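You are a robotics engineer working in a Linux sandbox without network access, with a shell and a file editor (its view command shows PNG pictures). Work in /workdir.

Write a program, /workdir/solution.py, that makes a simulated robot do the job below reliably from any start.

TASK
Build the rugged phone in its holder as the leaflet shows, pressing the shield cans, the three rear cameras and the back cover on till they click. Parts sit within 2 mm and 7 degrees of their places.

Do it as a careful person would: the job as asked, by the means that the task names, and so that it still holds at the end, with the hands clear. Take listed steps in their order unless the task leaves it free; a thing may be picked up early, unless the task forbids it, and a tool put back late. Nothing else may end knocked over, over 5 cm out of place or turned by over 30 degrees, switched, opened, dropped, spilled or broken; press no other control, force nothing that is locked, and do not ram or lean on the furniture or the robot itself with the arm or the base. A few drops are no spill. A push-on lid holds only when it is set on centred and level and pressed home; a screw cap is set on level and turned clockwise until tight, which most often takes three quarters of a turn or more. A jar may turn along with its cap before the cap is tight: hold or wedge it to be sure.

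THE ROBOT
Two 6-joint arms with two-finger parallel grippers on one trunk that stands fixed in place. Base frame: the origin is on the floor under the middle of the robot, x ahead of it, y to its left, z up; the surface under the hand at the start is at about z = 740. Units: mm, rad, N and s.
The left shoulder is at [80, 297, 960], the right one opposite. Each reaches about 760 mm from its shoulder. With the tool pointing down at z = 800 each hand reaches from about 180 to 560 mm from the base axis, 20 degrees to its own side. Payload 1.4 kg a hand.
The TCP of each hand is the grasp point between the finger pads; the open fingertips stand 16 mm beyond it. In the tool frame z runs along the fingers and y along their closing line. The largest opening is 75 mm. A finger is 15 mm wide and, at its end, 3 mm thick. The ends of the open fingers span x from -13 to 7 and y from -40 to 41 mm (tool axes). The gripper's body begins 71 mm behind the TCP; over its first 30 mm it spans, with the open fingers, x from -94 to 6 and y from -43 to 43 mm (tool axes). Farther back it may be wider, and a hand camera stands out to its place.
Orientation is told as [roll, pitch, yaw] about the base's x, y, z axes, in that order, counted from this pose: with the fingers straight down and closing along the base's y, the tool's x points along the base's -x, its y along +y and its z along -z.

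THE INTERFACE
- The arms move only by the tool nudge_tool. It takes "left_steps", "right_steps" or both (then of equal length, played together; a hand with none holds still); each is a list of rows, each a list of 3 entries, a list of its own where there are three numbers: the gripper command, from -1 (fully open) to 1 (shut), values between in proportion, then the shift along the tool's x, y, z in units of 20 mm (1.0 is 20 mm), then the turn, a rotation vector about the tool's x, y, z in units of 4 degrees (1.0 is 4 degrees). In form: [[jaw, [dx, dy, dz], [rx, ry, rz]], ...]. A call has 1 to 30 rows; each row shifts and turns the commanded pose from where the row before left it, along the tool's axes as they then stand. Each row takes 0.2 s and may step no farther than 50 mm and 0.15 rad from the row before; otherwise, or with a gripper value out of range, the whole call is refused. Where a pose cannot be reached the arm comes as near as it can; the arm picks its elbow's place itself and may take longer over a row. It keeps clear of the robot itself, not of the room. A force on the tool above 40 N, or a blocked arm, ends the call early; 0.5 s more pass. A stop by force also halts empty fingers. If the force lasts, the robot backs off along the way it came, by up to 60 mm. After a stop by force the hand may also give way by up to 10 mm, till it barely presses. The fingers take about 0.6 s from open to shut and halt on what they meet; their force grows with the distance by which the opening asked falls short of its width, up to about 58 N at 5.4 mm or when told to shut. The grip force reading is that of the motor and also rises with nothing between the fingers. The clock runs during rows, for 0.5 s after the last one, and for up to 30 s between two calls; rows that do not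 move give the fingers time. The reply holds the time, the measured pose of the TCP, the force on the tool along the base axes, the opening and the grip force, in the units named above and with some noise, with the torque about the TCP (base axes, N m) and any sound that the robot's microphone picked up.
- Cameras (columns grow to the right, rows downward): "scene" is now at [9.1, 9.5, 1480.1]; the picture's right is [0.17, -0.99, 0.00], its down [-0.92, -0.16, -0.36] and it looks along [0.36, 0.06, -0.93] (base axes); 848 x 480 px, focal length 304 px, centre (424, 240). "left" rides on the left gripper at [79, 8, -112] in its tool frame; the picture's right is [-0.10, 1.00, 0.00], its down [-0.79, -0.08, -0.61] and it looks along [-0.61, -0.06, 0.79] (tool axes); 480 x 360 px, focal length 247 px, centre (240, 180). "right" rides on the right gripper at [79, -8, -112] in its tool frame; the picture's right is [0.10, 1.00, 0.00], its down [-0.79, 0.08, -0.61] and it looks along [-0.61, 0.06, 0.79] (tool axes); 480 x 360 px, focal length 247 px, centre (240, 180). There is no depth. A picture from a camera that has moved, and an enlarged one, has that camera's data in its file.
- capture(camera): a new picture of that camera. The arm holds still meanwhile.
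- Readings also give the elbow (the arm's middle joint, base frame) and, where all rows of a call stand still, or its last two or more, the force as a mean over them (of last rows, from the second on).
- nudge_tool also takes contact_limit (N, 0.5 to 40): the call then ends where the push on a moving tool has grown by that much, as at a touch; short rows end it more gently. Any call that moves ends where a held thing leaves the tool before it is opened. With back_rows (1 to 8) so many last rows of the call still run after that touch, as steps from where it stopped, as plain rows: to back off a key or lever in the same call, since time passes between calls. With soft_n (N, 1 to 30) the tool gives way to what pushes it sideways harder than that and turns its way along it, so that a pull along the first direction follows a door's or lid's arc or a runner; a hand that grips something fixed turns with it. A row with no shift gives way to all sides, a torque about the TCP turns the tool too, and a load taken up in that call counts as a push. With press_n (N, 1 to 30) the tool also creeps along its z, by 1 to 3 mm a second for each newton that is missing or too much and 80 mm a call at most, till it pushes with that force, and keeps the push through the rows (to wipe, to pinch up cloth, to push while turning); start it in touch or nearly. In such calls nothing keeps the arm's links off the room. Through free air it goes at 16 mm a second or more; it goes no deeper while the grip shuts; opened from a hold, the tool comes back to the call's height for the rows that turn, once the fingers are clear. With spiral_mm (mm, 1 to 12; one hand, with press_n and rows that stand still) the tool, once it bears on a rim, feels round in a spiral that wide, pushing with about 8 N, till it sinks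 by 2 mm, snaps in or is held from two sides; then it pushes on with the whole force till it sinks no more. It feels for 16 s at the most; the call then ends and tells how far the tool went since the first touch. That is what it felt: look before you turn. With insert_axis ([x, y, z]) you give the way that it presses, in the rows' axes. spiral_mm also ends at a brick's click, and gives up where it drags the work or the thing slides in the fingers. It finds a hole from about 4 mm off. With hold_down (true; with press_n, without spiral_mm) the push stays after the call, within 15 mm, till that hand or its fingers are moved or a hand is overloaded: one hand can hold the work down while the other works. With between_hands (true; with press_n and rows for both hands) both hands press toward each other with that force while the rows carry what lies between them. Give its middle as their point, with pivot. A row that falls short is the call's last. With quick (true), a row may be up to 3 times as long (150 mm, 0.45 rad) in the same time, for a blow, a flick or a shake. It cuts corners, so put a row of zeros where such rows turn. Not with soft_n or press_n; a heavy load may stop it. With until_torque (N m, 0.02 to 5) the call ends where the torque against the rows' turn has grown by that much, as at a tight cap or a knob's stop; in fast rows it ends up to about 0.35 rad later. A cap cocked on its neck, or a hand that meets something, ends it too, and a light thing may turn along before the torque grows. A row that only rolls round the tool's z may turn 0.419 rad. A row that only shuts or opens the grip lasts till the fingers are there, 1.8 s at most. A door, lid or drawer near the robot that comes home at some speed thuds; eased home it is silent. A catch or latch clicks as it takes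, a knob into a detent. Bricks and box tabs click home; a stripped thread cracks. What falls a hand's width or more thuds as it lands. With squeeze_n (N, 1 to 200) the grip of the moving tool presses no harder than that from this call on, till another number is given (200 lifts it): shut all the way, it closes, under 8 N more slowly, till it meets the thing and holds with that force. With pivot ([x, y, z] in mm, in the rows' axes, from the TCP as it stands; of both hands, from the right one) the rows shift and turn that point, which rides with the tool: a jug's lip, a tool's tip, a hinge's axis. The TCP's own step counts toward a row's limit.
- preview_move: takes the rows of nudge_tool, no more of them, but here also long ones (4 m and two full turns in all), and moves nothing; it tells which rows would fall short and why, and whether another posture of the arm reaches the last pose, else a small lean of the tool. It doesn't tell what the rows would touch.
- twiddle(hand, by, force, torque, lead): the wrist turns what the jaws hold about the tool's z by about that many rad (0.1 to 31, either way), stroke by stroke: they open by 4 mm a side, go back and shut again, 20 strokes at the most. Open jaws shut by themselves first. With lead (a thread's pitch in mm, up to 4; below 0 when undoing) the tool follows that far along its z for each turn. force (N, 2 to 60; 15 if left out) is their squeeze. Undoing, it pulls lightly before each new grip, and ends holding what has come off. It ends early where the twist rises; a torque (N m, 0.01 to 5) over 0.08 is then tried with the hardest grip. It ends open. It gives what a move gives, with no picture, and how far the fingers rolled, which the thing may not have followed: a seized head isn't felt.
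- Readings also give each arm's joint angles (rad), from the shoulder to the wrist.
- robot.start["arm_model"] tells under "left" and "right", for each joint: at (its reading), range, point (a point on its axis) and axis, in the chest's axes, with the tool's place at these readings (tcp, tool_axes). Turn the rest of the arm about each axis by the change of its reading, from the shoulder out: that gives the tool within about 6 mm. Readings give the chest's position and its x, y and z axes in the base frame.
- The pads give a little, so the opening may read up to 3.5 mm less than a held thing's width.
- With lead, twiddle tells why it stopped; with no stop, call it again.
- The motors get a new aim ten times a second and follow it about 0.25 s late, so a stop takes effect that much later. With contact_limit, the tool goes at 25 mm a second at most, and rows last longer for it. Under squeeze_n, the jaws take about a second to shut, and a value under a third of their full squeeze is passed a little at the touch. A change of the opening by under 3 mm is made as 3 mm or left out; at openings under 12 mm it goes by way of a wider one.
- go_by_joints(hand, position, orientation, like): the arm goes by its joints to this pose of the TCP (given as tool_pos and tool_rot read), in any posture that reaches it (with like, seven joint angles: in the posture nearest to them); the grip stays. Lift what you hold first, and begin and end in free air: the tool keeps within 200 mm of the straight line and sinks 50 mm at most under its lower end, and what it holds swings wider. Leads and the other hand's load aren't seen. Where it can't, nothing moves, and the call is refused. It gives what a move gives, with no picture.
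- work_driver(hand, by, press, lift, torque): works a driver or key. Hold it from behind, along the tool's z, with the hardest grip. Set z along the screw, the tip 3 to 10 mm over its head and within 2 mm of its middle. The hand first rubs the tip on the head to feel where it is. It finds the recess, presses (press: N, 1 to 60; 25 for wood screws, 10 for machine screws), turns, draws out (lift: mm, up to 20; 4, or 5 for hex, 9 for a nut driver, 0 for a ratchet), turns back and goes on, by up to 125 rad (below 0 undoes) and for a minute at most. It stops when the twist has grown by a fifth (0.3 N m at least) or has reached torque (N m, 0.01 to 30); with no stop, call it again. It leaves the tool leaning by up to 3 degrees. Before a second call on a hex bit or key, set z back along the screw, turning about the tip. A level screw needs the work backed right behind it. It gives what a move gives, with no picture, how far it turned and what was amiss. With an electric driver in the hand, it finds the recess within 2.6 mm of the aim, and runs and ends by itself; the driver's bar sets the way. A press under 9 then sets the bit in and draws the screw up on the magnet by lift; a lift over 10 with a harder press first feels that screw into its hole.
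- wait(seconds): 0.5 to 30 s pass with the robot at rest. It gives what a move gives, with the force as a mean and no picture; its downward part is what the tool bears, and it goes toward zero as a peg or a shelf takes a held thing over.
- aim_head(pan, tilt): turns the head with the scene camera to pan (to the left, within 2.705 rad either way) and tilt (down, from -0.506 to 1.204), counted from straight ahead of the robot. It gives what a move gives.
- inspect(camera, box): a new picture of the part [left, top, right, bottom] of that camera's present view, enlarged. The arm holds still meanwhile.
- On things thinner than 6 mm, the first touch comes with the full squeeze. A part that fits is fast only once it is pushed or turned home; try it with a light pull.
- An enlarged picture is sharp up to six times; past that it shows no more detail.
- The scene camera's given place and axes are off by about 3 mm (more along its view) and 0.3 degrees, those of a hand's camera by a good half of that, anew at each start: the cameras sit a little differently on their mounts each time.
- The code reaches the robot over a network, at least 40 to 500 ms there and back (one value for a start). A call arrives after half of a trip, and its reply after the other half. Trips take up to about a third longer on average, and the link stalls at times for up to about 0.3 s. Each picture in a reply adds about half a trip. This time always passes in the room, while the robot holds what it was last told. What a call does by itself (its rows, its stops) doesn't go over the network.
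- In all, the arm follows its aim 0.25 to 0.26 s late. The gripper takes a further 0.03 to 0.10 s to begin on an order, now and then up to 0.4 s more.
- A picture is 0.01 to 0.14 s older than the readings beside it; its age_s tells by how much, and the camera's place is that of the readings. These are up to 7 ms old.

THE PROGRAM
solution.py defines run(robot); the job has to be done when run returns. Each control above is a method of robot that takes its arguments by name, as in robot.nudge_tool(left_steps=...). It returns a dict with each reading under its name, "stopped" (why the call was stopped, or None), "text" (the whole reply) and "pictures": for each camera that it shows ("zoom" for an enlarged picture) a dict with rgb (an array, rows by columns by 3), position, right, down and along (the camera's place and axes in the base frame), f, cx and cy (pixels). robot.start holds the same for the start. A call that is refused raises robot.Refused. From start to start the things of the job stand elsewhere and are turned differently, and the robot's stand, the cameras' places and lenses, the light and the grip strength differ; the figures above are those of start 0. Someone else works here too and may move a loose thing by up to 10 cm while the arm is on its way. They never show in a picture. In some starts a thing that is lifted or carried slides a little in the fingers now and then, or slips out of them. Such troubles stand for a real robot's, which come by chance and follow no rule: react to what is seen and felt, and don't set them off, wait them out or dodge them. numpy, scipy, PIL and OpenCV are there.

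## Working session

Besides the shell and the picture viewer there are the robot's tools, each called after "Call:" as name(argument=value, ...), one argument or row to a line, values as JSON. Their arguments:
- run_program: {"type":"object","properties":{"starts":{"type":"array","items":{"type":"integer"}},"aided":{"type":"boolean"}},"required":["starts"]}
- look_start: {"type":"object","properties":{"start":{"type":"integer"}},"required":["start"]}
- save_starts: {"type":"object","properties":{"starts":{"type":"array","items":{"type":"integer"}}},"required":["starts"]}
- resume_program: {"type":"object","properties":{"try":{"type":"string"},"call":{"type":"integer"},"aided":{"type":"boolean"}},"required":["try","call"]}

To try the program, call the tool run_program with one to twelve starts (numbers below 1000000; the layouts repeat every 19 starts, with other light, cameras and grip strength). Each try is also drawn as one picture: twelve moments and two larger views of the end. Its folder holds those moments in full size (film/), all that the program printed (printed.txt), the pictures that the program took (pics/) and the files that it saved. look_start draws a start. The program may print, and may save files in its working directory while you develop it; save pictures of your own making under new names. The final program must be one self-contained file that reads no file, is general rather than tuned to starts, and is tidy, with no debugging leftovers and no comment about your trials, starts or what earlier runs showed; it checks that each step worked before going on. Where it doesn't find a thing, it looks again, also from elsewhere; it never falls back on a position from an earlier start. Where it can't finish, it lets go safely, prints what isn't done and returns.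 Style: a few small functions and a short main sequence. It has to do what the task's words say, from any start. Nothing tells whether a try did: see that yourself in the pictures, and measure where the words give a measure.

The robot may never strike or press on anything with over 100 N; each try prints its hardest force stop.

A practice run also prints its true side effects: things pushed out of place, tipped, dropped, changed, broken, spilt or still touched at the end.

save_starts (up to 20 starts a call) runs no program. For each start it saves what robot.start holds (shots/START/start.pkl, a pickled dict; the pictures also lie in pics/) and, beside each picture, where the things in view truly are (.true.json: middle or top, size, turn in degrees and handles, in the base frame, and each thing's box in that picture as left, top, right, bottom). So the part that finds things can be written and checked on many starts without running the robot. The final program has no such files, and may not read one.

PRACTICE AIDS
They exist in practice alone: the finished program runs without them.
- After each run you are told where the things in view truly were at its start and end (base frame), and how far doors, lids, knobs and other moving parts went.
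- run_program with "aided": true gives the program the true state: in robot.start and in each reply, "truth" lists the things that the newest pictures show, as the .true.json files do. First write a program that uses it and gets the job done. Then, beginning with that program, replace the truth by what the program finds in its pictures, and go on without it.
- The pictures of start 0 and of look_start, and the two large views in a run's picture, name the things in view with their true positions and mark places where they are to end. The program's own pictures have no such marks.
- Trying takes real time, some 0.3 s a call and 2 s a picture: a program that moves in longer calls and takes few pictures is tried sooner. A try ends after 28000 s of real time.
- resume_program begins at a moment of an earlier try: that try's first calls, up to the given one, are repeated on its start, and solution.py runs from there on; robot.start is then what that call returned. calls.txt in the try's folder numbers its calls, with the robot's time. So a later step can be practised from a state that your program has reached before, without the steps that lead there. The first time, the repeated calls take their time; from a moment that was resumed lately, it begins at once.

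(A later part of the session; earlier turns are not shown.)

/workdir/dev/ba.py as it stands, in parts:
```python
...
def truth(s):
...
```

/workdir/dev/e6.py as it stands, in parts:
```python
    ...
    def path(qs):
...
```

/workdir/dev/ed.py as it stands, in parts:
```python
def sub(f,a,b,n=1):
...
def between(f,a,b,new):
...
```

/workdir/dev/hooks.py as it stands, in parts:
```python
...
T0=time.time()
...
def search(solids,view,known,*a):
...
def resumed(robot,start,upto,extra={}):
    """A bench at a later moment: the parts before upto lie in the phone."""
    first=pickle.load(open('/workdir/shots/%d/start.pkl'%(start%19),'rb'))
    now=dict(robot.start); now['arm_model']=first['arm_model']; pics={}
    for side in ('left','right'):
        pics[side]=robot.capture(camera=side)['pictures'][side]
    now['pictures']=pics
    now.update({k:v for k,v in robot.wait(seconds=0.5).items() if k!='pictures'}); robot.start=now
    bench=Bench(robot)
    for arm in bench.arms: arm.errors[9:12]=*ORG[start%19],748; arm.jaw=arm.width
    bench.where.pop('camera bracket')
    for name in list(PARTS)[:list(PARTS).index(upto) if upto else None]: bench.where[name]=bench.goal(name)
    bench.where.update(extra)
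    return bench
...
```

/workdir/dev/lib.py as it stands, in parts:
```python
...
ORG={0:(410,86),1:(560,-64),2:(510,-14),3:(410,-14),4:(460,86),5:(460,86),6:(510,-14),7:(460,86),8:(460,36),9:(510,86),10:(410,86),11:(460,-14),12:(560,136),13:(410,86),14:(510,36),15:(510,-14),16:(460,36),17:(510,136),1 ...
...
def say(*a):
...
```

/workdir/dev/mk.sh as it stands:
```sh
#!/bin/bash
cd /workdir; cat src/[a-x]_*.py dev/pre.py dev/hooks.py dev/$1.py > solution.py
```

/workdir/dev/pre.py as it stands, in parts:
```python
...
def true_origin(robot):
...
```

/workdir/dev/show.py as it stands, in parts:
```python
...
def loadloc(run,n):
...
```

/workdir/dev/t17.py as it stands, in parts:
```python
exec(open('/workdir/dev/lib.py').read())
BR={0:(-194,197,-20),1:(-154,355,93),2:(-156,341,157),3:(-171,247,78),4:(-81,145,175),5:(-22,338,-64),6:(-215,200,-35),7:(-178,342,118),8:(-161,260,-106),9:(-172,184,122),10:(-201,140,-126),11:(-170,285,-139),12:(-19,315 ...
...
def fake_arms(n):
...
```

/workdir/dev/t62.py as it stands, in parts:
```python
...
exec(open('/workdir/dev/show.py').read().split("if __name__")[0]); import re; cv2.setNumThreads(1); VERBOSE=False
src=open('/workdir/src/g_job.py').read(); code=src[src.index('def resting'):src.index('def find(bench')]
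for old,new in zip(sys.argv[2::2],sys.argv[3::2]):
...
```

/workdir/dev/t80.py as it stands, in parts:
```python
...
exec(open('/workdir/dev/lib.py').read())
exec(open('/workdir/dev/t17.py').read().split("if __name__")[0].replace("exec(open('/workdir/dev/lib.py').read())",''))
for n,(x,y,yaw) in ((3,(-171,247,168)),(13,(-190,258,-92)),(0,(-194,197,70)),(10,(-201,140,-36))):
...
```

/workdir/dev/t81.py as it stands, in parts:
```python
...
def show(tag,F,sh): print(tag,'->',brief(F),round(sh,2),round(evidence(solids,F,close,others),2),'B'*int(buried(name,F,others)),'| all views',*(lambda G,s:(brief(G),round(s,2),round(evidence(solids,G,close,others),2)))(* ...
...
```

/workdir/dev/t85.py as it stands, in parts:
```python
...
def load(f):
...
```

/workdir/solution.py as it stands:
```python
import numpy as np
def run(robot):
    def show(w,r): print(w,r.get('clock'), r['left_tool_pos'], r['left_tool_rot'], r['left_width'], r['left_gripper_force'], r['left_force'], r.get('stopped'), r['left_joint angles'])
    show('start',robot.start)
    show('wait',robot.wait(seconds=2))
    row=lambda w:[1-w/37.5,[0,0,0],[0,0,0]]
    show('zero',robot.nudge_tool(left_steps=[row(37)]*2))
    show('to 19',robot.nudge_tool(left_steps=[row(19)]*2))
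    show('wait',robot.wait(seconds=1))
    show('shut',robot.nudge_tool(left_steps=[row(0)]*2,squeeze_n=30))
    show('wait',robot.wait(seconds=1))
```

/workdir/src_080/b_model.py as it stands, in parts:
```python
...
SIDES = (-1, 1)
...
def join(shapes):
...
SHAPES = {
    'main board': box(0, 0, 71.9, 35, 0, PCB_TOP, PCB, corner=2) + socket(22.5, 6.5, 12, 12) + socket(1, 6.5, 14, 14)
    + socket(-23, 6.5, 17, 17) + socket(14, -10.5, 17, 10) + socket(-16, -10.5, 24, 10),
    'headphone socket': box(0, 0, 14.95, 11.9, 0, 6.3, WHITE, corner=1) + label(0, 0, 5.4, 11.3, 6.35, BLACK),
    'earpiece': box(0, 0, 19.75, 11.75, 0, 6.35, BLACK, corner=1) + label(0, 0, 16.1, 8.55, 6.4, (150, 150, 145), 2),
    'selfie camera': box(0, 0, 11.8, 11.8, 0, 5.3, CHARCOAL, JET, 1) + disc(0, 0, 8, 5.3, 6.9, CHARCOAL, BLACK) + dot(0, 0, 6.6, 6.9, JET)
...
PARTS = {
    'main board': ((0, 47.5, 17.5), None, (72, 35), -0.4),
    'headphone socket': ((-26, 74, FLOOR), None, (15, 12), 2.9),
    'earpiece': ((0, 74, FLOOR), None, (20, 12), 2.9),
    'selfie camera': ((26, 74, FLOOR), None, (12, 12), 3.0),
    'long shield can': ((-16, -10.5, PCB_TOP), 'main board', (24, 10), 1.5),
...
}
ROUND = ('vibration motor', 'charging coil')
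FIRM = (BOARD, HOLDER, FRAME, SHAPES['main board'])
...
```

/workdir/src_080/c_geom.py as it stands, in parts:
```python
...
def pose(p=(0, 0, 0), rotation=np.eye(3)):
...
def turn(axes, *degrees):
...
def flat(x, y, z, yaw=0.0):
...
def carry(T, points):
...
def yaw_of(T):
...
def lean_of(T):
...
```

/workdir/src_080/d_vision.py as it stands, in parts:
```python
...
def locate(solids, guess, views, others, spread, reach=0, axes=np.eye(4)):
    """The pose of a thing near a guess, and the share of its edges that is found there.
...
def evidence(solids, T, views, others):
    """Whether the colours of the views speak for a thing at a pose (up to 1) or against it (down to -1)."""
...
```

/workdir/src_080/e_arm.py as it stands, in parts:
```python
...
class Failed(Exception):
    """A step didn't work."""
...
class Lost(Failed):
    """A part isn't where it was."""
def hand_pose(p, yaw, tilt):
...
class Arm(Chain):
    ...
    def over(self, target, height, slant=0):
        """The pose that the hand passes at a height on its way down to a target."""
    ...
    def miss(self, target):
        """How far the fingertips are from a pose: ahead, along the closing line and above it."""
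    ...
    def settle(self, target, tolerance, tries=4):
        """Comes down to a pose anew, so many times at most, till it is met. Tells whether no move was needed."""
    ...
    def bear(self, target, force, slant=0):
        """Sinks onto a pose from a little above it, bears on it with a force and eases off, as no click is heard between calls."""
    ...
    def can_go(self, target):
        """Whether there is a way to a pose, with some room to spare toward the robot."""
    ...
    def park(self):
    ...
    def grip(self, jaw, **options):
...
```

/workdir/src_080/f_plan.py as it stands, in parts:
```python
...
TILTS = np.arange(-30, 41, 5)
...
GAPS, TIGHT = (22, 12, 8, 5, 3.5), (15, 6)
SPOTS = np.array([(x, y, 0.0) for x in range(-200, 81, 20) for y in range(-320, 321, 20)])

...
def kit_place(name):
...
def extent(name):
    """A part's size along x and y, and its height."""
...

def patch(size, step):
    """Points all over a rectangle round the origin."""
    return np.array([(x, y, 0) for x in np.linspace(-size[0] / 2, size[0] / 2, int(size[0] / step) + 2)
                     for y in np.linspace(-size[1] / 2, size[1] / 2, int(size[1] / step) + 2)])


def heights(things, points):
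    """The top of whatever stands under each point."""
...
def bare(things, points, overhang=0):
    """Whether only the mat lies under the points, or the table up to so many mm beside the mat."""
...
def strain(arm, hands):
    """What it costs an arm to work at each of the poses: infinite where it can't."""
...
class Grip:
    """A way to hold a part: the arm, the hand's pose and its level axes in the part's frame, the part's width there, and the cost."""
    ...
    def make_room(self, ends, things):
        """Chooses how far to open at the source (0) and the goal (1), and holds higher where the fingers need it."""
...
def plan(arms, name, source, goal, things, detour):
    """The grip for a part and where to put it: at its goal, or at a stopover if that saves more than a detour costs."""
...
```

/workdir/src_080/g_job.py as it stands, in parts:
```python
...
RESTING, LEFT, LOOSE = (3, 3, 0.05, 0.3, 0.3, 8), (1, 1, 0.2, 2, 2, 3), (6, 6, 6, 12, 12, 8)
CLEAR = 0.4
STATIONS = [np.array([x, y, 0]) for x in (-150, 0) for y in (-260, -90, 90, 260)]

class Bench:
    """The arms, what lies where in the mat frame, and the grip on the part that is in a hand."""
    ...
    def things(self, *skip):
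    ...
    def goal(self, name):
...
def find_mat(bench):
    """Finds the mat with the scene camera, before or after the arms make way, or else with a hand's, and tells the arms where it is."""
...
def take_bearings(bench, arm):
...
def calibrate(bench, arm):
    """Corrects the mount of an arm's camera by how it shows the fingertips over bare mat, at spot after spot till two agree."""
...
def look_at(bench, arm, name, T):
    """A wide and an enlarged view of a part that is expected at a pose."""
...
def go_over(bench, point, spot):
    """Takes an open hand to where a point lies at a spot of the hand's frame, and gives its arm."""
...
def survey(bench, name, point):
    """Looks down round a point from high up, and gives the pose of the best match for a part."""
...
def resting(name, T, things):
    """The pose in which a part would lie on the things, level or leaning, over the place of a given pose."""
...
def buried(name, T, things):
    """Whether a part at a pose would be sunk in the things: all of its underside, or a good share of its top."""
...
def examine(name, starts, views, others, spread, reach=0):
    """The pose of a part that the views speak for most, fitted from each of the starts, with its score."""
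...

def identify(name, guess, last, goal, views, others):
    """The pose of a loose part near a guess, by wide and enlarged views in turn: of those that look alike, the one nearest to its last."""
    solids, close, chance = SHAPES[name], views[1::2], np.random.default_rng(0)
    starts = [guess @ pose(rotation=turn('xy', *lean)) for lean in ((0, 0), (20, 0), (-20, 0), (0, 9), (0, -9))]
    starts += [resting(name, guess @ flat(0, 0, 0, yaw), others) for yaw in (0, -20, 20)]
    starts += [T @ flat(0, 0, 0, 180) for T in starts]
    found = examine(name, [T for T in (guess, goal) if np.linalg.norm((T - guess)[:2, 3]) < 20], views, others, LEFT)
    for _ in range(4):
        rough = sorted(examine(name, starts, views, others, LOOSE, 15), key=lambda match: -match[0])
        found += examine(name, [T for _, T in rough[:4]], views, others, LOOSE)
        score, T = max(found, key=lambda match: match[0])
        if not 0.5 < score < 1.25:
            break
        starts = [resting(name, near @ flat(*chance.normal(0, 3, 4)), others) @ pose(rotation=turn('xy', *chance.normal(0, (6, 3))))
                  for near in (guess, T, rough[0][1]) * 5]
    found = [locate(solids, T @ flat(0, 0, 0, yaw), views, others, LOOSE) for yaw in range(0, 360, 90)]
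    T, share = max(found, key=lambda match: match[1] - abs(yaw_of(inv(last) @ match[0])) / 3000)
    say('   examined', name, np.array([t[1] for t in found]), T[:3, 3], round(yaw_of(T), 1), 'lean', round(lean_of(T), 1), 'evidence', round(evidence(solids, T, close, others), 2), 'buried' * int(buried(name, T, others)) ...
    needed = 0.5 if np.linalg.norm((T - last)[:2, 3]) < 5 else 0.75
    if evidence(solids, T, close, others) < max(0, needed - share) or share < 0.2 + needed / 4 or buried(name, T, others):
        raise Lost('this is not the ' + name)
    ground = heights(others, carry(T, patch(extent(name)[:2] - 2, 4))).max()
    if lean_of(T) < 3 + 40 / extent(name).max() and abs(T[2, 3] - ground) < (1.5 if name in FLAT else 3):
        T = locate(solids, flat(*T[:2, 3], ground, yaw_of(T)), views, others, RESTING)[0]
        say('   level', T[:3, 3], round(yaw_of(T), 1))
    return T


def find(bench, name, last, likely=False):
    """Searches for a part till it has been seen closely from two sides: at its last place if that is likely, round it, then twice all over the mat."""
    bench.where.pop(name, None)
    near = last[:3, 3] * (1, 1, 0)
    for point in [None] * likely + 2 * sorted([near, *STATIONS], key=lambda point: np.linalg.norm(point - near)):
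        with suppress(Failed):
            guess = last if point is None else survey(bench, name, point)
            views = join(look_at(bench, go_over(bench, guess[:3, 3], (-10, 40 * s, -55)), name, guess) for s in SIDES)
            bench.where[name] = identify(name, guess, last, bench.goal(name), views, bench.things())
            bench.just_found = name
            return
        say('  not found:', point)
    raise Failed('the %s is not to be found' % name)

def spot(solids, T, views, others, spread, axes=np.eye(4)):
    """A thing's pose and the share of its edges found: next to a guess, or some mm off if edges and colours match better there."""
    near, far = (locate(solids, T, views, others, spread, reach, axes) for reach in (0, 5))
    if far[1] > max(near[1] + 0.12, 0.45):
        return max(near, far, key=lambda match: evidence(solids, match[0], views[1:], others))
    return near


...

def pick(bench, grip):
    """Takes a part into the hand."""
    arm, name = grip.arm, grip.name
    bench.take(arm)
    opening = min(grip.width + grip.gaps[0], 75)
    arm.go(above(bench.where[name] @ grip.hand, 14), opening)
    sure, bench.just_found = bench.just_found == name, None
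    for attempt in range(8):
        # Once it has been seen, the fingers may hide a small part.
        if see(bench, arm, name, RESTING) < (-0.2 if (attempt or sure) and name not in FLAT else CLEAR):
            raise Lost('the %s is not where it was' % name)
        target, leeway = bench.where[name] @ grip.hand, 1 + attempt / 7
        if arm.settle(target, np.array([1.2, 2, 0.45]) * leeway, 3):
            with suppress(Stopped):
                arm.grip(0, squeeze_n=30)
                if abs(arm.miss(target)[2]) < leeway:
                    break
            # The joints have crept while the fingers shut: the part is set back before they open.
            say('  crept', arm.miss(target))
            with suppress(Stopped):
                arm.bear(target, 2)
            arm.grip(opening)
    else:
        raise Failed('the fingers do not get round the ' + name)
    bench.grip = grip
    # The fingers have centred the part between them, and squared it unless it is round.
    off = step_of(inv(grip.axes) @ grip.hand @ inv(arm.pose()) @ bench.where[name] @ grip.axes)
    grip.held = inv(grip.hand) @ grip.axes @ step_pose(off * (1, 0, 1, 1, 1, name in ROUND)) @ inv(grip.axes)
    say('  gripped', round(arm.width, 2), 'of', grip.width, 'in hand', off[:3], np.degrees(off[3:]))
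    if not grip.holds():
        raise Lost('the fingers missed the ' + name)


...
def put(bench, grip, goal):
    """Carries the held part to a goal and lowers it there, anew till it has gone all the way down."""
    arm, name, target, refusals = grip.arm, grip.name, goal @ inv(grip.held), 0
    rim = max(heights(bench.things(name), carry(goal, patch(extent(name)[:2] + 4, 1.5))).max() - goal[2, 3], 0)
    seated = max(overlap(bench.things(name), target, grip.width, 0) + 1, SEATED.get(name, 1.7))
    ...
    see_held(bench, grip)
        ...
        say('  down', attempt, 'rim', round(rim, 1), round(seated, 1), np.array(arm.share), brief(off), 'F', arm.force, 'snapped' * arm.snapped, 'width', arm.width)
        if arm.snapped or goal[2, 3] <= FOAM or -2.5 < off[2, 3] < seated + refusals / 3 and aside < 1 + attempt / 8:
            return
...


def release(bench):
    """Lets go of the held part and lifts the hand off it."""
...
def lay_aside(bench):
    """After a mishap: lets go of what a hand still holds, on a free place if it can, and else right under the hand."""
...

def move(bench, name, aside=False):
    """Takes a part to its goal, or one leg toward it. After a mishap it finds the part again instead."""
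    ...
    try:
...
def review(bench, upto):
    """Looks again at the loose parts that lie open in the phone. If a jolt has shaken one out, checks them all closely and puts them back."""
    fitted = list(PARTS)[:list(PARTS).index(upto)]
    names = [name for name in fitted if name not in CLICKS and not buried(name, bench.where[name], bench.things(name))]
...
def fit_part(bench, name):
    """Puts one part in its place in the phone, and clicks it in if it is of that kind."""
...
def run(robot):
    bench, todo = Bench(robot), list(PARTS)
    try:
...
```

```bash
cd /workdir && python3 - <<'E'
exec(open('/workdir/dev/ed.py').read())
s=open('/workdir/src/c_geom.py').read()
if not s.startswith('\n'): open('/workdir/src/c_geom.py','w').write('\n\n'+s)
# two-step grip
between('g_job.py','def pick(bench, grip):','    """Takes a part into',
'''def shut(grip, target, leeway):
    """Shuts the fingers on a part in two steps, since the joints may creep once they move. Tells whether the hand has kept its height."""
    arm, opening = grip.arm, grip.arm.jaw
    with suppress(Stopped):
        arm.grip(min(grip.width + 4, opening))
        if abs(arm.miss(target)[2]) < leeway:
            arm.grip(0, squeeze_n=30)
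        if abs(arm.miss(target)[2]) < leeway:
            return True
    say('  crept', arm.miss(target), arm.jaw)
    with suppress(Stopped):
        if arm.jaw == 0:
            arm.bear(target, 2)
    arm.grip(opening)
    return False


def pick(bench, grip):
''')
between('g_job.py','        if arm.settle(target, np.array([1.2, 2, 0.45]) * leeway, 3):',"    else:\n        raise Failed('the fingers do not get",
'''        if arm.settle(target, np.array([1.2, 2, 0.45]) * leeway, 3) and shut(grip, target, leeway):
            break
''')
# tipped shapes
sub('f_plan.py','''def patch(size, step):''','''def add_tipped(name, way, rotation):
    """Enters a part that has tipped over by quarter turns as a part of its own, with upright solids."""
    solids = np.array(SHAPES[name])
    size = np.abs(rotation) @ extent(name)
    T = pose((0, 0, size[2] / 2), rotation) @ pose((0, 0, -extent(name)[2] / 2))
    middle = carry(T, np.c_[solids[:, :2], solids[:, 4:6].mean(1)])
    half = np.c_[solids[:, 2:4], np.ptp(solids[:, 4:6], axis=1) / 2] @ np.abs(rotation).T
    corner = solids[:, 6] * abs(rotation[2, 2])
    if size[2] < 18 > min(size[:2]):
        TIPPED[name][name + way] = T
        SHAPES[name + way] = np.c_[middle[:, :2], half[:, :2], middle[:, 2:] + half[:, 2:] * SIDES, corner, solids[:, 7:]]
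        PARTS[name + way] = *PARTS[name][:2], size[:2], max(size[2] / 2 - 1.5, 0.8)


# For each part: the shapes that it has when it has tipped over, with its own pose in each.
TIPPED = {name: {} for name in ORDER}
for part in ORDER:
    add_tipped(part, ' on its back', turn('x', 180).round())
    add_tipped(part, ' on its side', turn('x', 90).round())
    add_tipped(part, ' on its end', turn('y', 90).round())


def patch(size, step):''')
sub('b_model.py',"ROUND = (","ORDER = list(PARTS)\nROUND = (")
sub('g_job.py',"fitted = list(PARTS)[:list(PARTS).index(upto)]","fitted = ORDER[:ORDER.index(upto)]")
sub('g_job.py',"bench, todo = Bench(robot), list(PARTS)","bench, todo = Bench(robot), list(ORDER)")
E
sed -i 's/list(PARTS)\[:list(PARTS).index(upto) if upto else None\]/ORDER[:ORDER.index(upto) if upto else None]/' dev/hooks.py
cat > dev/t86.py <<'E'
# all examinations of small parts, with the truth: list
exec(open('/workdir/dev/show.py').read().split("if __name__")[0]); import re
rows=[]
for d in sorted(glob.glob('/workdir/runs/05[789]*')+glob.glob('/workdir/runs/0[678]?_start1??')):
    if not os.path.exists(d+'/truth.pkl'): continue
    f=open(d+'/truth.pkl','rb'); R=[]; O=np.array([*ORG[int(d.split('start')[1])%19],748]); seen=Counter()
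    while True:
        try: R.append(pickle.load(f))
        except EOFError: break
    for l in open(d+'/log.txt'):
        m=re.search(r'\[(\d+)\]   examined ([a-z ]+) \[',l)
        if not m or not TIPPED.get(m[2]): continue
        n=int(m[1]); run=d.split('/')[-1]
        try: g=pickle.load(open(d+'/loc%03d.pkl'%(n-4),'rb'))['guess']
        except Exception: continue
        key='antenna strip' if 'antenna' in m[2] else m[2]
        ts=[[t for t in T if t['name'].endswith(key)] for k,_,T in R if k<n-3]; ts=[t for t in ts if t]
        if not ts: continue
        t=min(ts[-1],key=lambda t:np.linalg.norm(np.array(t['centre'])-O-g[:3,3])); p=np.array(t['centre'])-O
        near=np.linalg.norm((g[:3,3]-p)[:2])<15 and g[2,3]<35
        k=(m[2],near,*(p/3).round(),t.get('tilt',0)//10); seen[k]+=1
        if seen[k]<=(2 if near and t.get('tilt',0)>40 else 1): rows.append((run,n,m[2],p,t['yaw']+90,t.get('tilt',0),g,near))
pickle.dump(rows,open('/workdir/dev/tipped.pkl','wb'))
print(len(rows),Counter((r[7],r[5]>40) for r in rows)); print({k:list(v) for k,v in TIPPED.items() if v and 'can' in k or 'port' in k or 'far' in k}, [k for k,v in TIPPED.items() if not v])
E
python3 dev/t86.py
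```

```text
255 Counter({(np.True_, False): 115, (np.True_, True): 71, (np.False_, False): 37, (np.False_, True): 32})
{'long shield can': ['long shield can on its back', 'long shield can on its side'], 'short shield can': ['short shield can on its back', 'short shield can on its side', 'short shield can on its end'], 'charge port board': ['charge port board on its back', 'charge port board on its side'], 'port guard': ['port guard on its back', 'port guard on its side'], 'far antenna strip': ['far antenna strip on its back', 'far antenna strip on its end']} ['main board', 'camera bracket', 'battery', 'charging coil', 'back cover']
```

```bash
cd /workdir && python3 - <<'E'
exec(open('/workdir/dev/ed.py').read())
between('g_job.py','def identify(name','def spot(solids',
'''def identify(name, guess, last, goal, views, others):
    """The score and the pose of a loose part near a guess, by wide and enlarged views in turn: of poses that look alike, the one
    nearest to its last. The score is 0 if it isn't there."""
    solids, close, chance = SHAPES[name], views[1::2], np.random.default_rng(0)
    starts = [guess @ pose(rotation=turn('xy', *lean)) for lean in ((0, 0), (20, 0), (-20, 0), (0, 9), (0, -9))]
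    starts += [resting(name, guess @ flat(0, 0, 0, yaw), others) for yaw in ((0, -20, 20) if name in ORDER else range(0, 180, 20))]
    starts += [T @ flat(0, 0, 0, 180) for T in starts]
    found = examine(name, [T for T in (guess, goal) if np.linalg.norm((T - guess)[:2, 3]) < 20], views, others, LEFT)
    for _ in range(4):
        rough = sorted(examine(name, starts, views, others, LOOSE, 15), key=lambda match: -match[0])
        found += examine(name, [T for _, T in rough[:4]], views, others, LOOSE)
        score, T = max(found, key=lambda match: match[0])
        if not 0.5 < score < SURE:
            break
        starts = [resting(name, near @ flat(*chance.normal(0, 3, 4)), others) @ pose(rotation=turn('xy', *chance.normal(0, (6, 3))))
                  for near in (guess, T, rough[0][1]) * 5]
    found = [locate(solids, T @ flat(0, 0, 0, yaw), views, others, LOOSE) for yaw in range(0, 360, 90)]
    T, share = max(found, key=lambda match: match[1] - abs(yaw_of(inv(last) @ match[0])) / 3000)
    colours, needed = evidence(solids, T, close, others), 0.5 if np.linalg.norm((T - last)[:2, 3]) < 5 else 0.75
    say('   examined', name, np.array([t[1] for t in found]), T[:3, 3], round(yaw_of(T), 1), 'lean', round(lean_of(T), 1), 'evidence', round(colours, 2), 'buried' * int(buried(name, T, others)))
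    if colours < max(0, needed - share) or share < 0.2 + needed / 4 or buried(name, T, others):
        return 0, T
    ground = heights(others, carry(T, patch(extent(name)[:2] - 2, 4))).max()
    if lean_of(T) < 3 + 40 / extent(name).max() and abs(T[2, 3] - ground) < (1.5 if name in FLAT else 3):
        T = locate(solids, flat(*T[:2, 3], ground, yaw_of(T)), views, others, RESTING)[0]
        say('   level', T[:3, 3], round(yaw_of(T), 1))
    return share + colours, T


def recognise(name, guess, last, goal, views, others):
    """The shape that a loose part near a guess shows, which is its own unless it has tipped over, and the pose of that."""
    score, T = identify(name, guess, last, goal, views, others)
    matches = [(score and score + 0.15, name, T)]
    for shape in TIPPED[name] if score < SURE else ():
        score, T = identify(shape, guess, last, goal, views, others)
        matches.append((score * (score > 0.8), shape, T))
    score, shape, T = max(matches, key=lambda match: match[0])
    if not score:
        raise Lost('this is not the ' + name)
    return shape, T


def seek(bench, name, last, likely):
    """Searches for a part till it has been seen closely from two sides: at its last place if that is likely, round it, then twice
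    all over the mat. Gives its shape and pose."""
    near = last[:3, 3] * (1, 1, 0)
    for point in [None] * likely + 2 * sorted([near, *STATIONS], key=lambda point: np.linalg.norm(point - near)):
        with suppress(Failed):
            guess = last if point is None else survey(bench, name, point)
            views = join(look_at(bench, go_over(bench, guess[:3, 3], (-10, 40 * s, -55)), name, guess) for s in SIDES)
            return recognise(name, guess, last, bench.goal(name), views, bench.things())
        say('  not found:', point)
    raise Failed('the %s is not to be found' % name)


def find(bench, name, last, likely=False):
    """Notes where a part lies, after setting it upright if it has tipped over."""
    bench.where.pop(name, None)
    for _ in range(8):
        shape, T = seek(bench, name, last, likely)
        bench.where[shape], bench.just_found = T, shape
        if shape == name:
            return
        T = turn_over(bench, name, shape)
        last, likely = resting(name, pose(carry(T, (0, 0, extent(name)[2] / 2)), T[:3, :3]), bench.things()), True
    raise Failed('the %s cannot be set upright' % name)


''')
sub('g_job.py','CLEAR = 0.4\n','CLEAR, SURE = 0.4, 1.25\n')
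E
cat > dev/t87.py <<'E'
# upright against tipped scores
exec(open('/workdir/dev/show.py').read().split("if __name__")[0]); cv2.setNumThreads(1)
def say(*a): pass
rows=pickle.load(open('/workdir/dev/tipped.pkl','rb')); out=[]
for run,n,name,p,yaw,tilt,g,near in rows[int(sys.argv[1])::2]:
    d=loadloc(run,n); t0=time.time(); goal=pose(PARTS[name][0]) if not PARTS[name][1] else pose(PARTS["main board"][0])@pose(PARTS[name][0]); r=[]
    for shape in [name,*TIPPED[name]]:
        if r and r[0][1]>SURE: break
        s,T=identify(shape,g,g@pose((9,0,0)),goal,d['views'],d['others']); real=T@TIPPED[name].get(shape,np.eye(4))
        r.append((shape[len(name)+8:],s,np.linalg.norm(carry(T,(0,0,extent(shape)[2]/2))-p),lean_of(real),T))
    out.append((run,n,name,tilt,near,r,time.time()-t0,p))
pickle.dump(out,open('/tmp/tip%s.pkl'%sys.argv[1],'wb'))
E
export OMP_NUM_THREADS=1 OPENBLAS_NUM_THREADS=1; time (python3 dev/t87.py 0 & python3 dev/t87.py 1; wait)
```

```text
Still running in the background as job /tmp/bash_jobs.1000/152cad7adb99 (pid 20553).
```

```bash
cd /workdir && cat >> src/f_plan.py <<'E'


def turning_places(things):
    """Level poses on the mat over which a hand can lean far back, with its fingers and its body just clear of everything."""
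    back = np.array([(np.interp(z, (0, 20, 87), (8, 26, 96)), y, z) for z in range(0, 88, 5) for y in np.linspace(-1, 1, 11) * (35 + z / 4)])
    points = np.vstack([carry(LET_GO, back), patch((50, 70), 6)])
    spots = [spot for spot in SPOTS[::2] if bare(things, spot + patch((50, 50), 7))]
    return [T for spot in spots for yaw in range(0, 360, 30) for T in [flat(*spot, yaw)]
            if bare([], carry(T, points), 20) and (heights(things, carry(T, points)) < np.maximum(points[:, 2] - 2, 0.5)).all()]


def plan_turn(arms, name, shape, source, things):
    """The grip for a part that has tipped over, and where to put it: turned toward upright by the hand's lean if it can be, and
    else as it lies, to a place where it can."""
    middle, places = pose((0, 0, extent(shape)[2] / 2)), turning_places(things)
    if not places:
        raise Failed('there is no room to turn the ' + name)
    level = flat(*(source @ middle)[:3, 3], yaw_of(source)) @ inv(middle)
    # What faces the hand's camera comes to face up. From its back, a part turns most easily about its length.
    top = (inv(level) @ source @ TIPPED[name][shape])[:3, 2]
    gains = {yaw: extent(shape)[int(yaw % 180 == 0)] / 50 - top @ turn('z', yaw)[:, 0] for yaw in range(0, 360, 90)}
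    grips = [Grip(arm, shape, yaw, TILTS[-1], 0) for arm in arms for yaw in gains if gains[yaw] > max(gains.values()) - 0.15]
    far = np.array([np.linalg.norm((T - source)[:2, 3]) / 100 for T in places])
    costs = {arm: far + sum(strain(arm, [T @ hand for T in places]) for hand in (LET_GO, hand_pose((0, 0, 0), 0, TILTS[-1]))) for arm in arms}
    for grip in grips:
        grip.cost += strain(grip.arm, [level @ grip.hand])[0] + costs[grip.arm].min()
        grip.make_room({0: level}, things)
    grip = min(grips, key=lambda grip: grip.cost)
    if grip.cost < 22 and grip.arm.can_go(level @ grip.hand):
        place = places[costs[grip.arm].argmin()] @ LET_GO @ inv(grip.hand)
    else:
        grip, place = plan(arms, shape, level, places[np.minimum(*costs.values()).argmin()] @ flat(0, 0, 0, -grip.yaw), things, 3)
    grip.hand, grip.axes = inv(source) @ level @ [grip.hand, grip.axes]
    return grip, place @ inv(level) @ source
E
python3 - <<'E'
exec(open('/workdir/dev/ed.py').read())
sub('f_plan.py',"SPOTS = np.array(","# How the hand leans back to let go of a part that it turns over.\nLET_GO = hand_pose((8, 0, 0.3), 0, -40) @ pose((-8, 0, 0))\nSPOTS = np.array(")
sub('g_job.py',"if arm.snapped or goal[2, 3] <= FOAM or","if arm.snapped or goal[2, 3] < FLOOR - 1 or")
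sub('g_job.py','''def move(bench, name, aside=False):''','''def turn_over(bench, name, shape):
    """Takes a part that has tipped over one step toward upright, and gives its pose as it was let go."""
    print('Setting the %s upright.' % shape)
    grip, place = plan_turn(bench.arms, name, shape, bench.where[shape], bench.things(shape))
    say('TURN', shape, grip.arm.side, grip.yaw, grip.tilt, 'cost', round(grip.cost, 2), grip.gaps, 'to', place[:3, 3], round(lean_of(place)), 'clock', grip.arm.reply['clock'])
    with suppress(Failed):
        pick(bench, grip)
        put(bench, grip, place)
        release(bench)
    if bench.grip:
        lay_aside(bench)
    return bench.where.pop(shape) @ TIPPED[name][shape]


def move(bench, name, aside=False):''')
E
cat > dev/t88.py <<'E'
import sys,os
exec(open('/workdir/dev/lib.py').read())
exec(open('/workdir/dev/t17.py').read().split("if __name__")[0].replace("exec(open('/workdir/dev/lib.py').read())",''))
def say(*a): pass
rng=np.random.default_rng(1)
for n in (0,1,2,3,8,12):
  for name in ('headphone socket','charge port board'):
    arms=fake_arms(n)
    where={k:kit_place(k) for k in KIT}; where['back cover']=flat(-142+rng.normal(0,15),rng.normal(0,30),0,rng.normal(0,20)); where['camera bracket']=flat(-171,247,0,100)
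    for k in ORDER[:ORDER.index(name)]: where[k]=(where[PARTS[k][1]] if PARTS[k][1] else np.eye(4))@pose(PARTS[k][0])
    things=[(BOARD,np.eye(4)),(HOLDER,np.eye(4)),(FRAME,np.eye(4))]+[(SHAPES[k],T) for k,T in where.items() if k!=name]
    t0=time.time(); P=turning_places(things); print('L',n,name,len(P),'places',round(time.time()-t0,1),'s',sorted({(int(T[0,3]),int(T[1,3])) for T in P})[:30] if n==0 else '')
    for shape in list(TIPPED[name])[:2]:
        src=flat(KIT[name][0]+22,KIT[name][1]-20,0,rng.uniform(-180,180))
        try: g,p=plan_turn(arms,name,shape,src,things); print('   ',shape[len(name):],round(yaw_of(src)),g.arm.side,g.yaw,g.tilt,round(g.cost,1),p[:3,3].round(),'lean after',round(lean_of(p@TIPPED[name][shape])),'hand yaw',round(yaw_of(p@g.hand)))
        except Failed as e: print('   ',shape,e)
E
export OMP_NUM_THREADS=1 OPENBLAS_NUM_THREADS=1; python3 dev/t88.py
```

```text
L 0 headphone socket 0 places 0.9 s []
    headphone socket on its back there is no room to turn the headphone socket
    headphone socket on its side there is no room to turn the headphone socket
L 0 charge port board 6 places 1.2 s [(-200, 320), (-180, 220), (-180, 300), (-160, 200), (-160, 240), (-160, 320)]
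     on its back 18 left 270 40 15.1 [-160.  238.    7.] lean after 100 hand yaw 90
     on its side -170 left 90 40 12.8 [-160.  233.    6.] lean after 10 hand yaw 90
L 1 headphone socket 0 places 0.9 s 
    headphone socket on its back there is no room to turn the headphone socket
    headphone socket on its side there is no room to turn the headphone socket
L 1 charge port board 6 places 1.2 s Traceback (most recent call last):
  File "/workdir/dev/t88.py", line 15, in <module>
    try: g,p=plan_turn(arms,name,shape,src,things); print('   ',shape[len(name):],round(yaw_of(src)),g.arm.side,g.yaw,g.tilt,round(g.cost,1),p[:3,3].round(),'lean after',round(lean_of(p@TIPPED[name][shape])),'hand yaw',round(yaw_of(p@g.hand)))
             ~~~~~~~~~^^^^^^^^^^^^^^^^^^^^^^^^^^^^
  File "/workdir/src/f_plan.py", line 229, in plan_turn
    grip, place = plan(arms, shape, level, places[np.minimum(*costs.values()).argmin()] @ flat(0, 0, 0, -grip.yaw), things, 3)
                  ~~~~^^^^^^^^^^^^^^^^^^^^^^^^^^^^^^^^^^^^^^^^^^^^^^^^^^^^^^^^^^^^^^^^^^^^^^^^^^^^^^^^^^^^^^^^^^^^^^^^^^^^^^^^
  File "/workdir/src/f_plan.py", line 179, in plan
    best = [(grip.cost, grip, goal) for grip in good_grips(arms, name, {0: source, 1: goal}, things)]
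                                                ~~~~~~~~~~^^^^^^^^^^^^^^^^^^^^^^^^^^^^^^^^^^^^^^^^^^
  File "/workdir/src/f_plan.py", line 153, in good_grips
    return sorted(filter(None, grips), key=lambda grip: grip.cost)[:6]
           ~~~~~~^^^^^^^^^^^^^^^^^^^^^^^^^^^^^^^^^^^^^^^^^^^^^^^^^
  File "/workdir/src/f_plan.py", line 152, in <genexpr>
    grips = (best_grip(arm, name, yaw, ends, things) for arm in arms for yaw in range(0, 360, step))
             ~~~~~~~~~^^^^^^^^^^^^^^^^^^^^^^^^^^^^^^
  File "/workdir/src/f_plan.py", line 135, in best_grip
    shifts = (0, -18, 18) if PARTS[name][2][yaw % 180 > 0] > 50 else (0,)
                             ^^^^^^^^^^^^^^^^^^^^^^^^^^^^^^^^^^
ValueError: The truth value of an empty array is ambiguous. Use `array.size > 0` to check that an array is not empty.
```

```bash
cd /workdir && python3 - <<'E'
import cv2,numpy as np,glob
ims=[]
for n in (0,1,5,8,12,15):
    f=glob.glob('/workdir/shots/%d/pics/*scene.png'%n)[0]; im=cv2.imread(f); ims.append(im[20:380,104:744])
cv2.imwrite('/workdir/v/a.png',np.vstack([np.hstack(ims[:3]),np.hstack(ims[3:])]))
E
```

```text
(no output)
```

View /workdir/v/a.png

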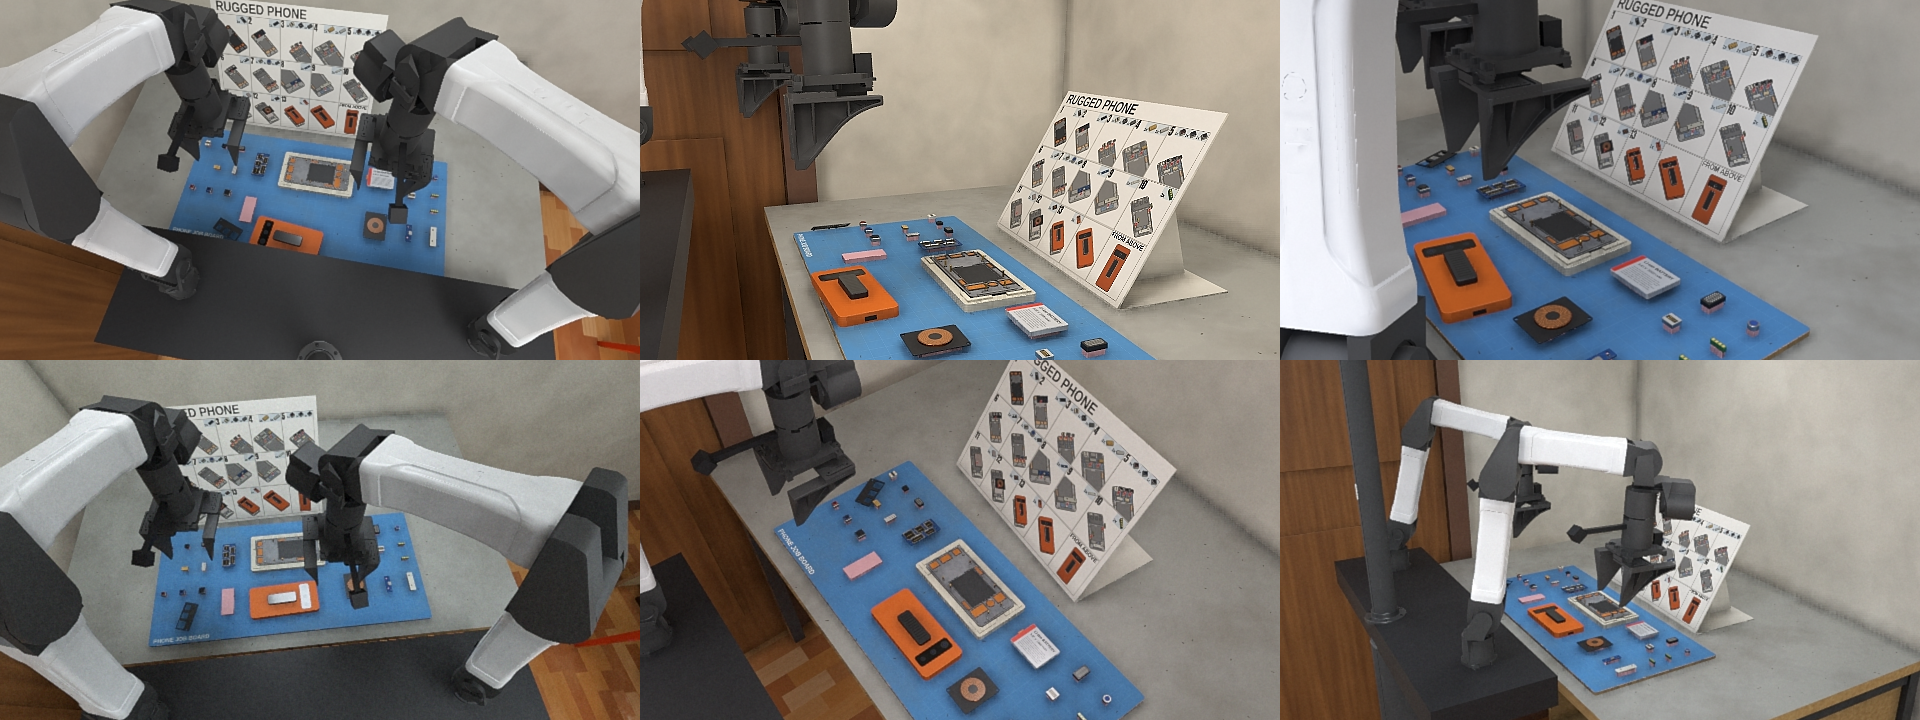

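```bash
cd /workdir && python3 - <<'E'
exec(open('/workdir/dev/ed.py').read())
sub('f_plan.py',"PARTS[name + way] = *PARTS[name][:2], size[:2], max","PARTS[name + way] = *PARTS[name][:2], tuple(size[:2]), max")
sub('f_plan.py',"if bare([], carry(T, points), 20) and","if bare([], carry(T, points), (10, 110)) and")
E
export OMP_NUM_THREADS=1 OPENBLAS_NUM_THREADS=1; python3 dev/t88.py; cat /tmp/bash_jobs.1000/152cad7adb99/rc
```

```text
L 0 headphone socket 6 places 0.9 s [(-160, 320), (-60, -300), (-40, 320), (0, 320)]
     on its back 162 left 180 40 7.4 [  0. 317.   6.] lean after 100 hand yaw 90
     on its side -68 left 90 40 7.4 [ -0. 314.   6.] lean after 10 hand yaw 90
L 0 charge port board 18 places 1.2 s [(-180, 220), (-180, 260), (-180, 300), (-160, 200), (-160, 240), (-160, 280), (-160, 320), (-140, 300), (-60, -300), (-60, 300), (-40, 320), (0, 320)]
     on its back 18 left 270 40 13.8 [-140.  298.    7.] lean after 100 hand yaw 90
     on its side -170 left 90 40 11.5 [-140.  293.    6.] lean after 10 hand yaw 90
L 1 headphone socket 6 places 1.1 s 
     on its back 104 left 270 40 9.1 [-162.  317.    6.] lean after 100 hand yaw 60
     on its side -71 left 90 40 9.1 [-163.  315.    6.] lean after 10 hand yaw 60
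L 1 charge port board 18 places 1.2 s 
     on its back -107 right 90 40 13.4 [ -60. -298.    7.] lean after 100 hand yaw -90
     on its side -86 right 0 5 0.2 [ -60. -260.    0.] lean after 90 hand yaw 90
L 2 headphone socket 6 places 1.0 s 
     on its back 173 left 180 40 8.0 [-40. 317.   6.] lean after 100 hand yaw 90
     on its side 166 left 270 20 2.5 [-40. 320.   0.] lean after 90 hand yaw -90
L 2 charge port board 18 places 1.1 s 
     on its back -122 right 90 40 9.1 [ -60. -298.    7.] lean after 100 hand yaw -90
     on its side 169 right 270 15 0.5 [ -60. -300.    0.] lean after 90 hand yaw 90
L 3 headphone socket 8 places 1.0 s 
     on its back 100 left 180 40 7.8 [ -0. 317.   6.] lean after 100 hand yaw 90
     on its side 41 left 0 5 0.2 [  0. 320.   0.] lean after 90 hand yaw 0
L 3 charge port board 18 places 1.1 s 
     on its back -15 right 90 40 9.5 [ -60. -298.    7.] lean after 100 hand yaw -90
     on its side -158 right 90 40 7.1 [ -60. -293.    6.] lean after 10 hand yaw -90
L 8 headphone socket 6 places 1.2 s 
     on its back -86 left 90 40 7.0 [  0. 317.   6.] lean after 100 hand yaw 90
     on its side 122 left 270 10 0.8 [  0. 320.   0.] lean after 90 hand yaw -90
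L 8 charge port board 18 places 1.1 s 
     on its back -127 left 90 40 14.8 [-40. 318.   7.] lean after 100 hand yaw 90
     on its side 115 right 180 5 0.2 [-80. -40.   0.] lean after 90 hand yaw 90
L 12 headphone socket 6 places 1.0 s 
     on its back 109 left 270 40 11.4 [-160.  317.    6.] lean after 100 hand yaw 90
     on its side -111 left 90 40 11.5 [-160.  314.    6.] lean after 10 hand yaw 90
L 12 charge port board 18 places 1.3 s 
     on its back 136 right 180 5 0.2 [-200.  -80.    0.] lean after 180 hand yaw 120
     on its side -10 right 90 15 0.5 [-180. -100.    0.] lean after 90 hand yaw 15cat: /tmp/bash_jobs.1000/152cad7adb99/rc: No such file or directory
```

```bash
cd /workdir && python3 - <<'E'
exec(open('/workdir/dev/ed.py').read())
sub('f_plan.py',"spots = [spot for spot in SPOTS[::2] if bare(things, spot + patch((50, 50), 7))]","spots = [spot for spot in SPOTS if bare(things, spot + patch((50, 50), 7))]")
E
cat > dev/t87b.py <<'E'
import pickle,numpy as np
from collections import Counter
R=pickle.load(open('/tmp/tip0.pkl','rb'))+pickle.load(open('/tmp/tip1.pkl','rb')); C=Counter()
for run,n,name,tilt,near,r,t,p in sorted(R,key=lambda r:(not r[4],r[3]>40,r[2])):
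    m=[(r[0][1] and r[0][1]+.15,r[0])]+[(x[1]*(x[1]>.8),x) for x in r[1:]]
    s,b=max(m,key=lambda x:x[0])
    k=('near' if near else 'far','tipped' if tilt>40 else 'up','none' if not s else 'ok' if b[2]<4.5 and abs(b[3]-tilt)<20 else 'WRONG'); C[k]+=1
    if k[2]=='WRONG' or k[0]=='near' and k[2]=='none': print(*k,run[1:].replace('_start','/'),n,name[-10:],'t%d z%d'%(tilt,p[2]),' '.join('%s %.2f d%.0f l%.0f;'%(x[0][:1],*x[1:4]) for x in r))
print(C,'time',np.mean([r[6] for r in R]),max(r[6] for r in R))
print('tipped ok scores',np.sort([round(max(x[1] for x in r[5][1:]),2) for r in R if r[4] and r[3]>60 and len(r[5])>1]))
E
while [ ! -f /tmp/bash_jobs.1000/152cad7adb99/rc ]; do sleep 5; done; python3 dev/t87b.py
```

```text
Still running in the background as job /tmp/bash_jobs.1000/a7a6d6f5a9f8 (pid 20791).
```

```bash
ps aux | grep t87 | head -5; ls -la /tmp/tip*.pkl
```

```text
agent    21289  0.0  0.0   4320  2680 ?        S    00:42   0:00 grep t87ls: cannot access '/tmp/tip*.pkl': No such file or directory
```

```bash
cd /workdir && cat > dev/e29.py <<'E'
def run(robot):
    cap=robot.capture
    def capture(**k):
        r=cap(**k)
        if 'truth' in r:
            with open('truth.pkl','ab') as f: pickle.dump((COUNT[0],None,r['truth']),f)
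        return r
    robot.capture=capture
    bench=Bench(robot); find_mat(bench); bracket=bench.where.pop('camera bracket')
    for arm in bench.arms: take_bearings(bench,arm)
    find(bench,'back cover',pose(2*MAT_MIDDLE)); find(bench,'camera bracket',bracket)
    for arm in bench.arms[::-1]: calibrate(bench,arm)
    O=true_origin(robot)[:2]
    key=min(PLAN,key=lambda k:np.abs(np.subtract(ORG[k],O)).sum())
    for name,steps in PLAN[key]:
        try:
            keep=dict(TIPPED[name]); shape=name
            for k in range(6):
                if shape==name and k and steps==0 or steps==0: break
                was=shape
                TIPPED[name][shape]=keep.get(shape,np.eye(4))@pose(rotation=turn('x',180))
                say('TIPPING',shape)
                T=turn_over(bench,name,shape)@pose(rotation=turn('x',180)); TIPPED[name]=dict(keep)
                shape,T=seek(bench,name,resting(name,pose(carry(T,(0,0,extent(name)[2]/2)),T[:3,:3]),bench.things()),True)
                bench.where[shape]=T; bench.just_found=shape
                say('NOW',shape,T[:3,3],yaw_of(T),lean_of(T))
                steps-=shape!=was
            say('RECOVER',shape)
            bench.where.pop(shape)
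            find(bench,name,flat(*T[:2,3],0,yaw_of(T)),True)
            say('UPRIGHT',name)
            if not PARTS[name][1] and name!='port guard': fit_part(bench,name)
            else:
                bench.goal=lambda n,g=bench.goal,name=name: kit_place(n) if n==name else g(n)
                move(bench,name)
            say('DONE',name,round(time.time()-T0))
        except Failed as why:
            say('GAVE UP',name,why)
            if bench.grip: lay_aside(bench)
    for arm in bench.arms: arm.park()
PLAN={0:[('charge port board',2),('small camera',2)],1:[('headphone socket',2),('far antenna strip',1)],2:[('selfie camera',2),('vibration motor',2)],
      8:[('loudspeaker',2),('short shield can',2)],12:[('earpiece',2),('sim reader',2)],3:[('large camera',2),('near antenna strip',2)]}
E
dev/mk.sh e29; python3 -c "import ast;ast.parse(open('solution.py').read())"; ls /tmp/tip*.pkl
```

```text
ls: cannot access '/tmp/tip*.pkl': No such file or directory
```

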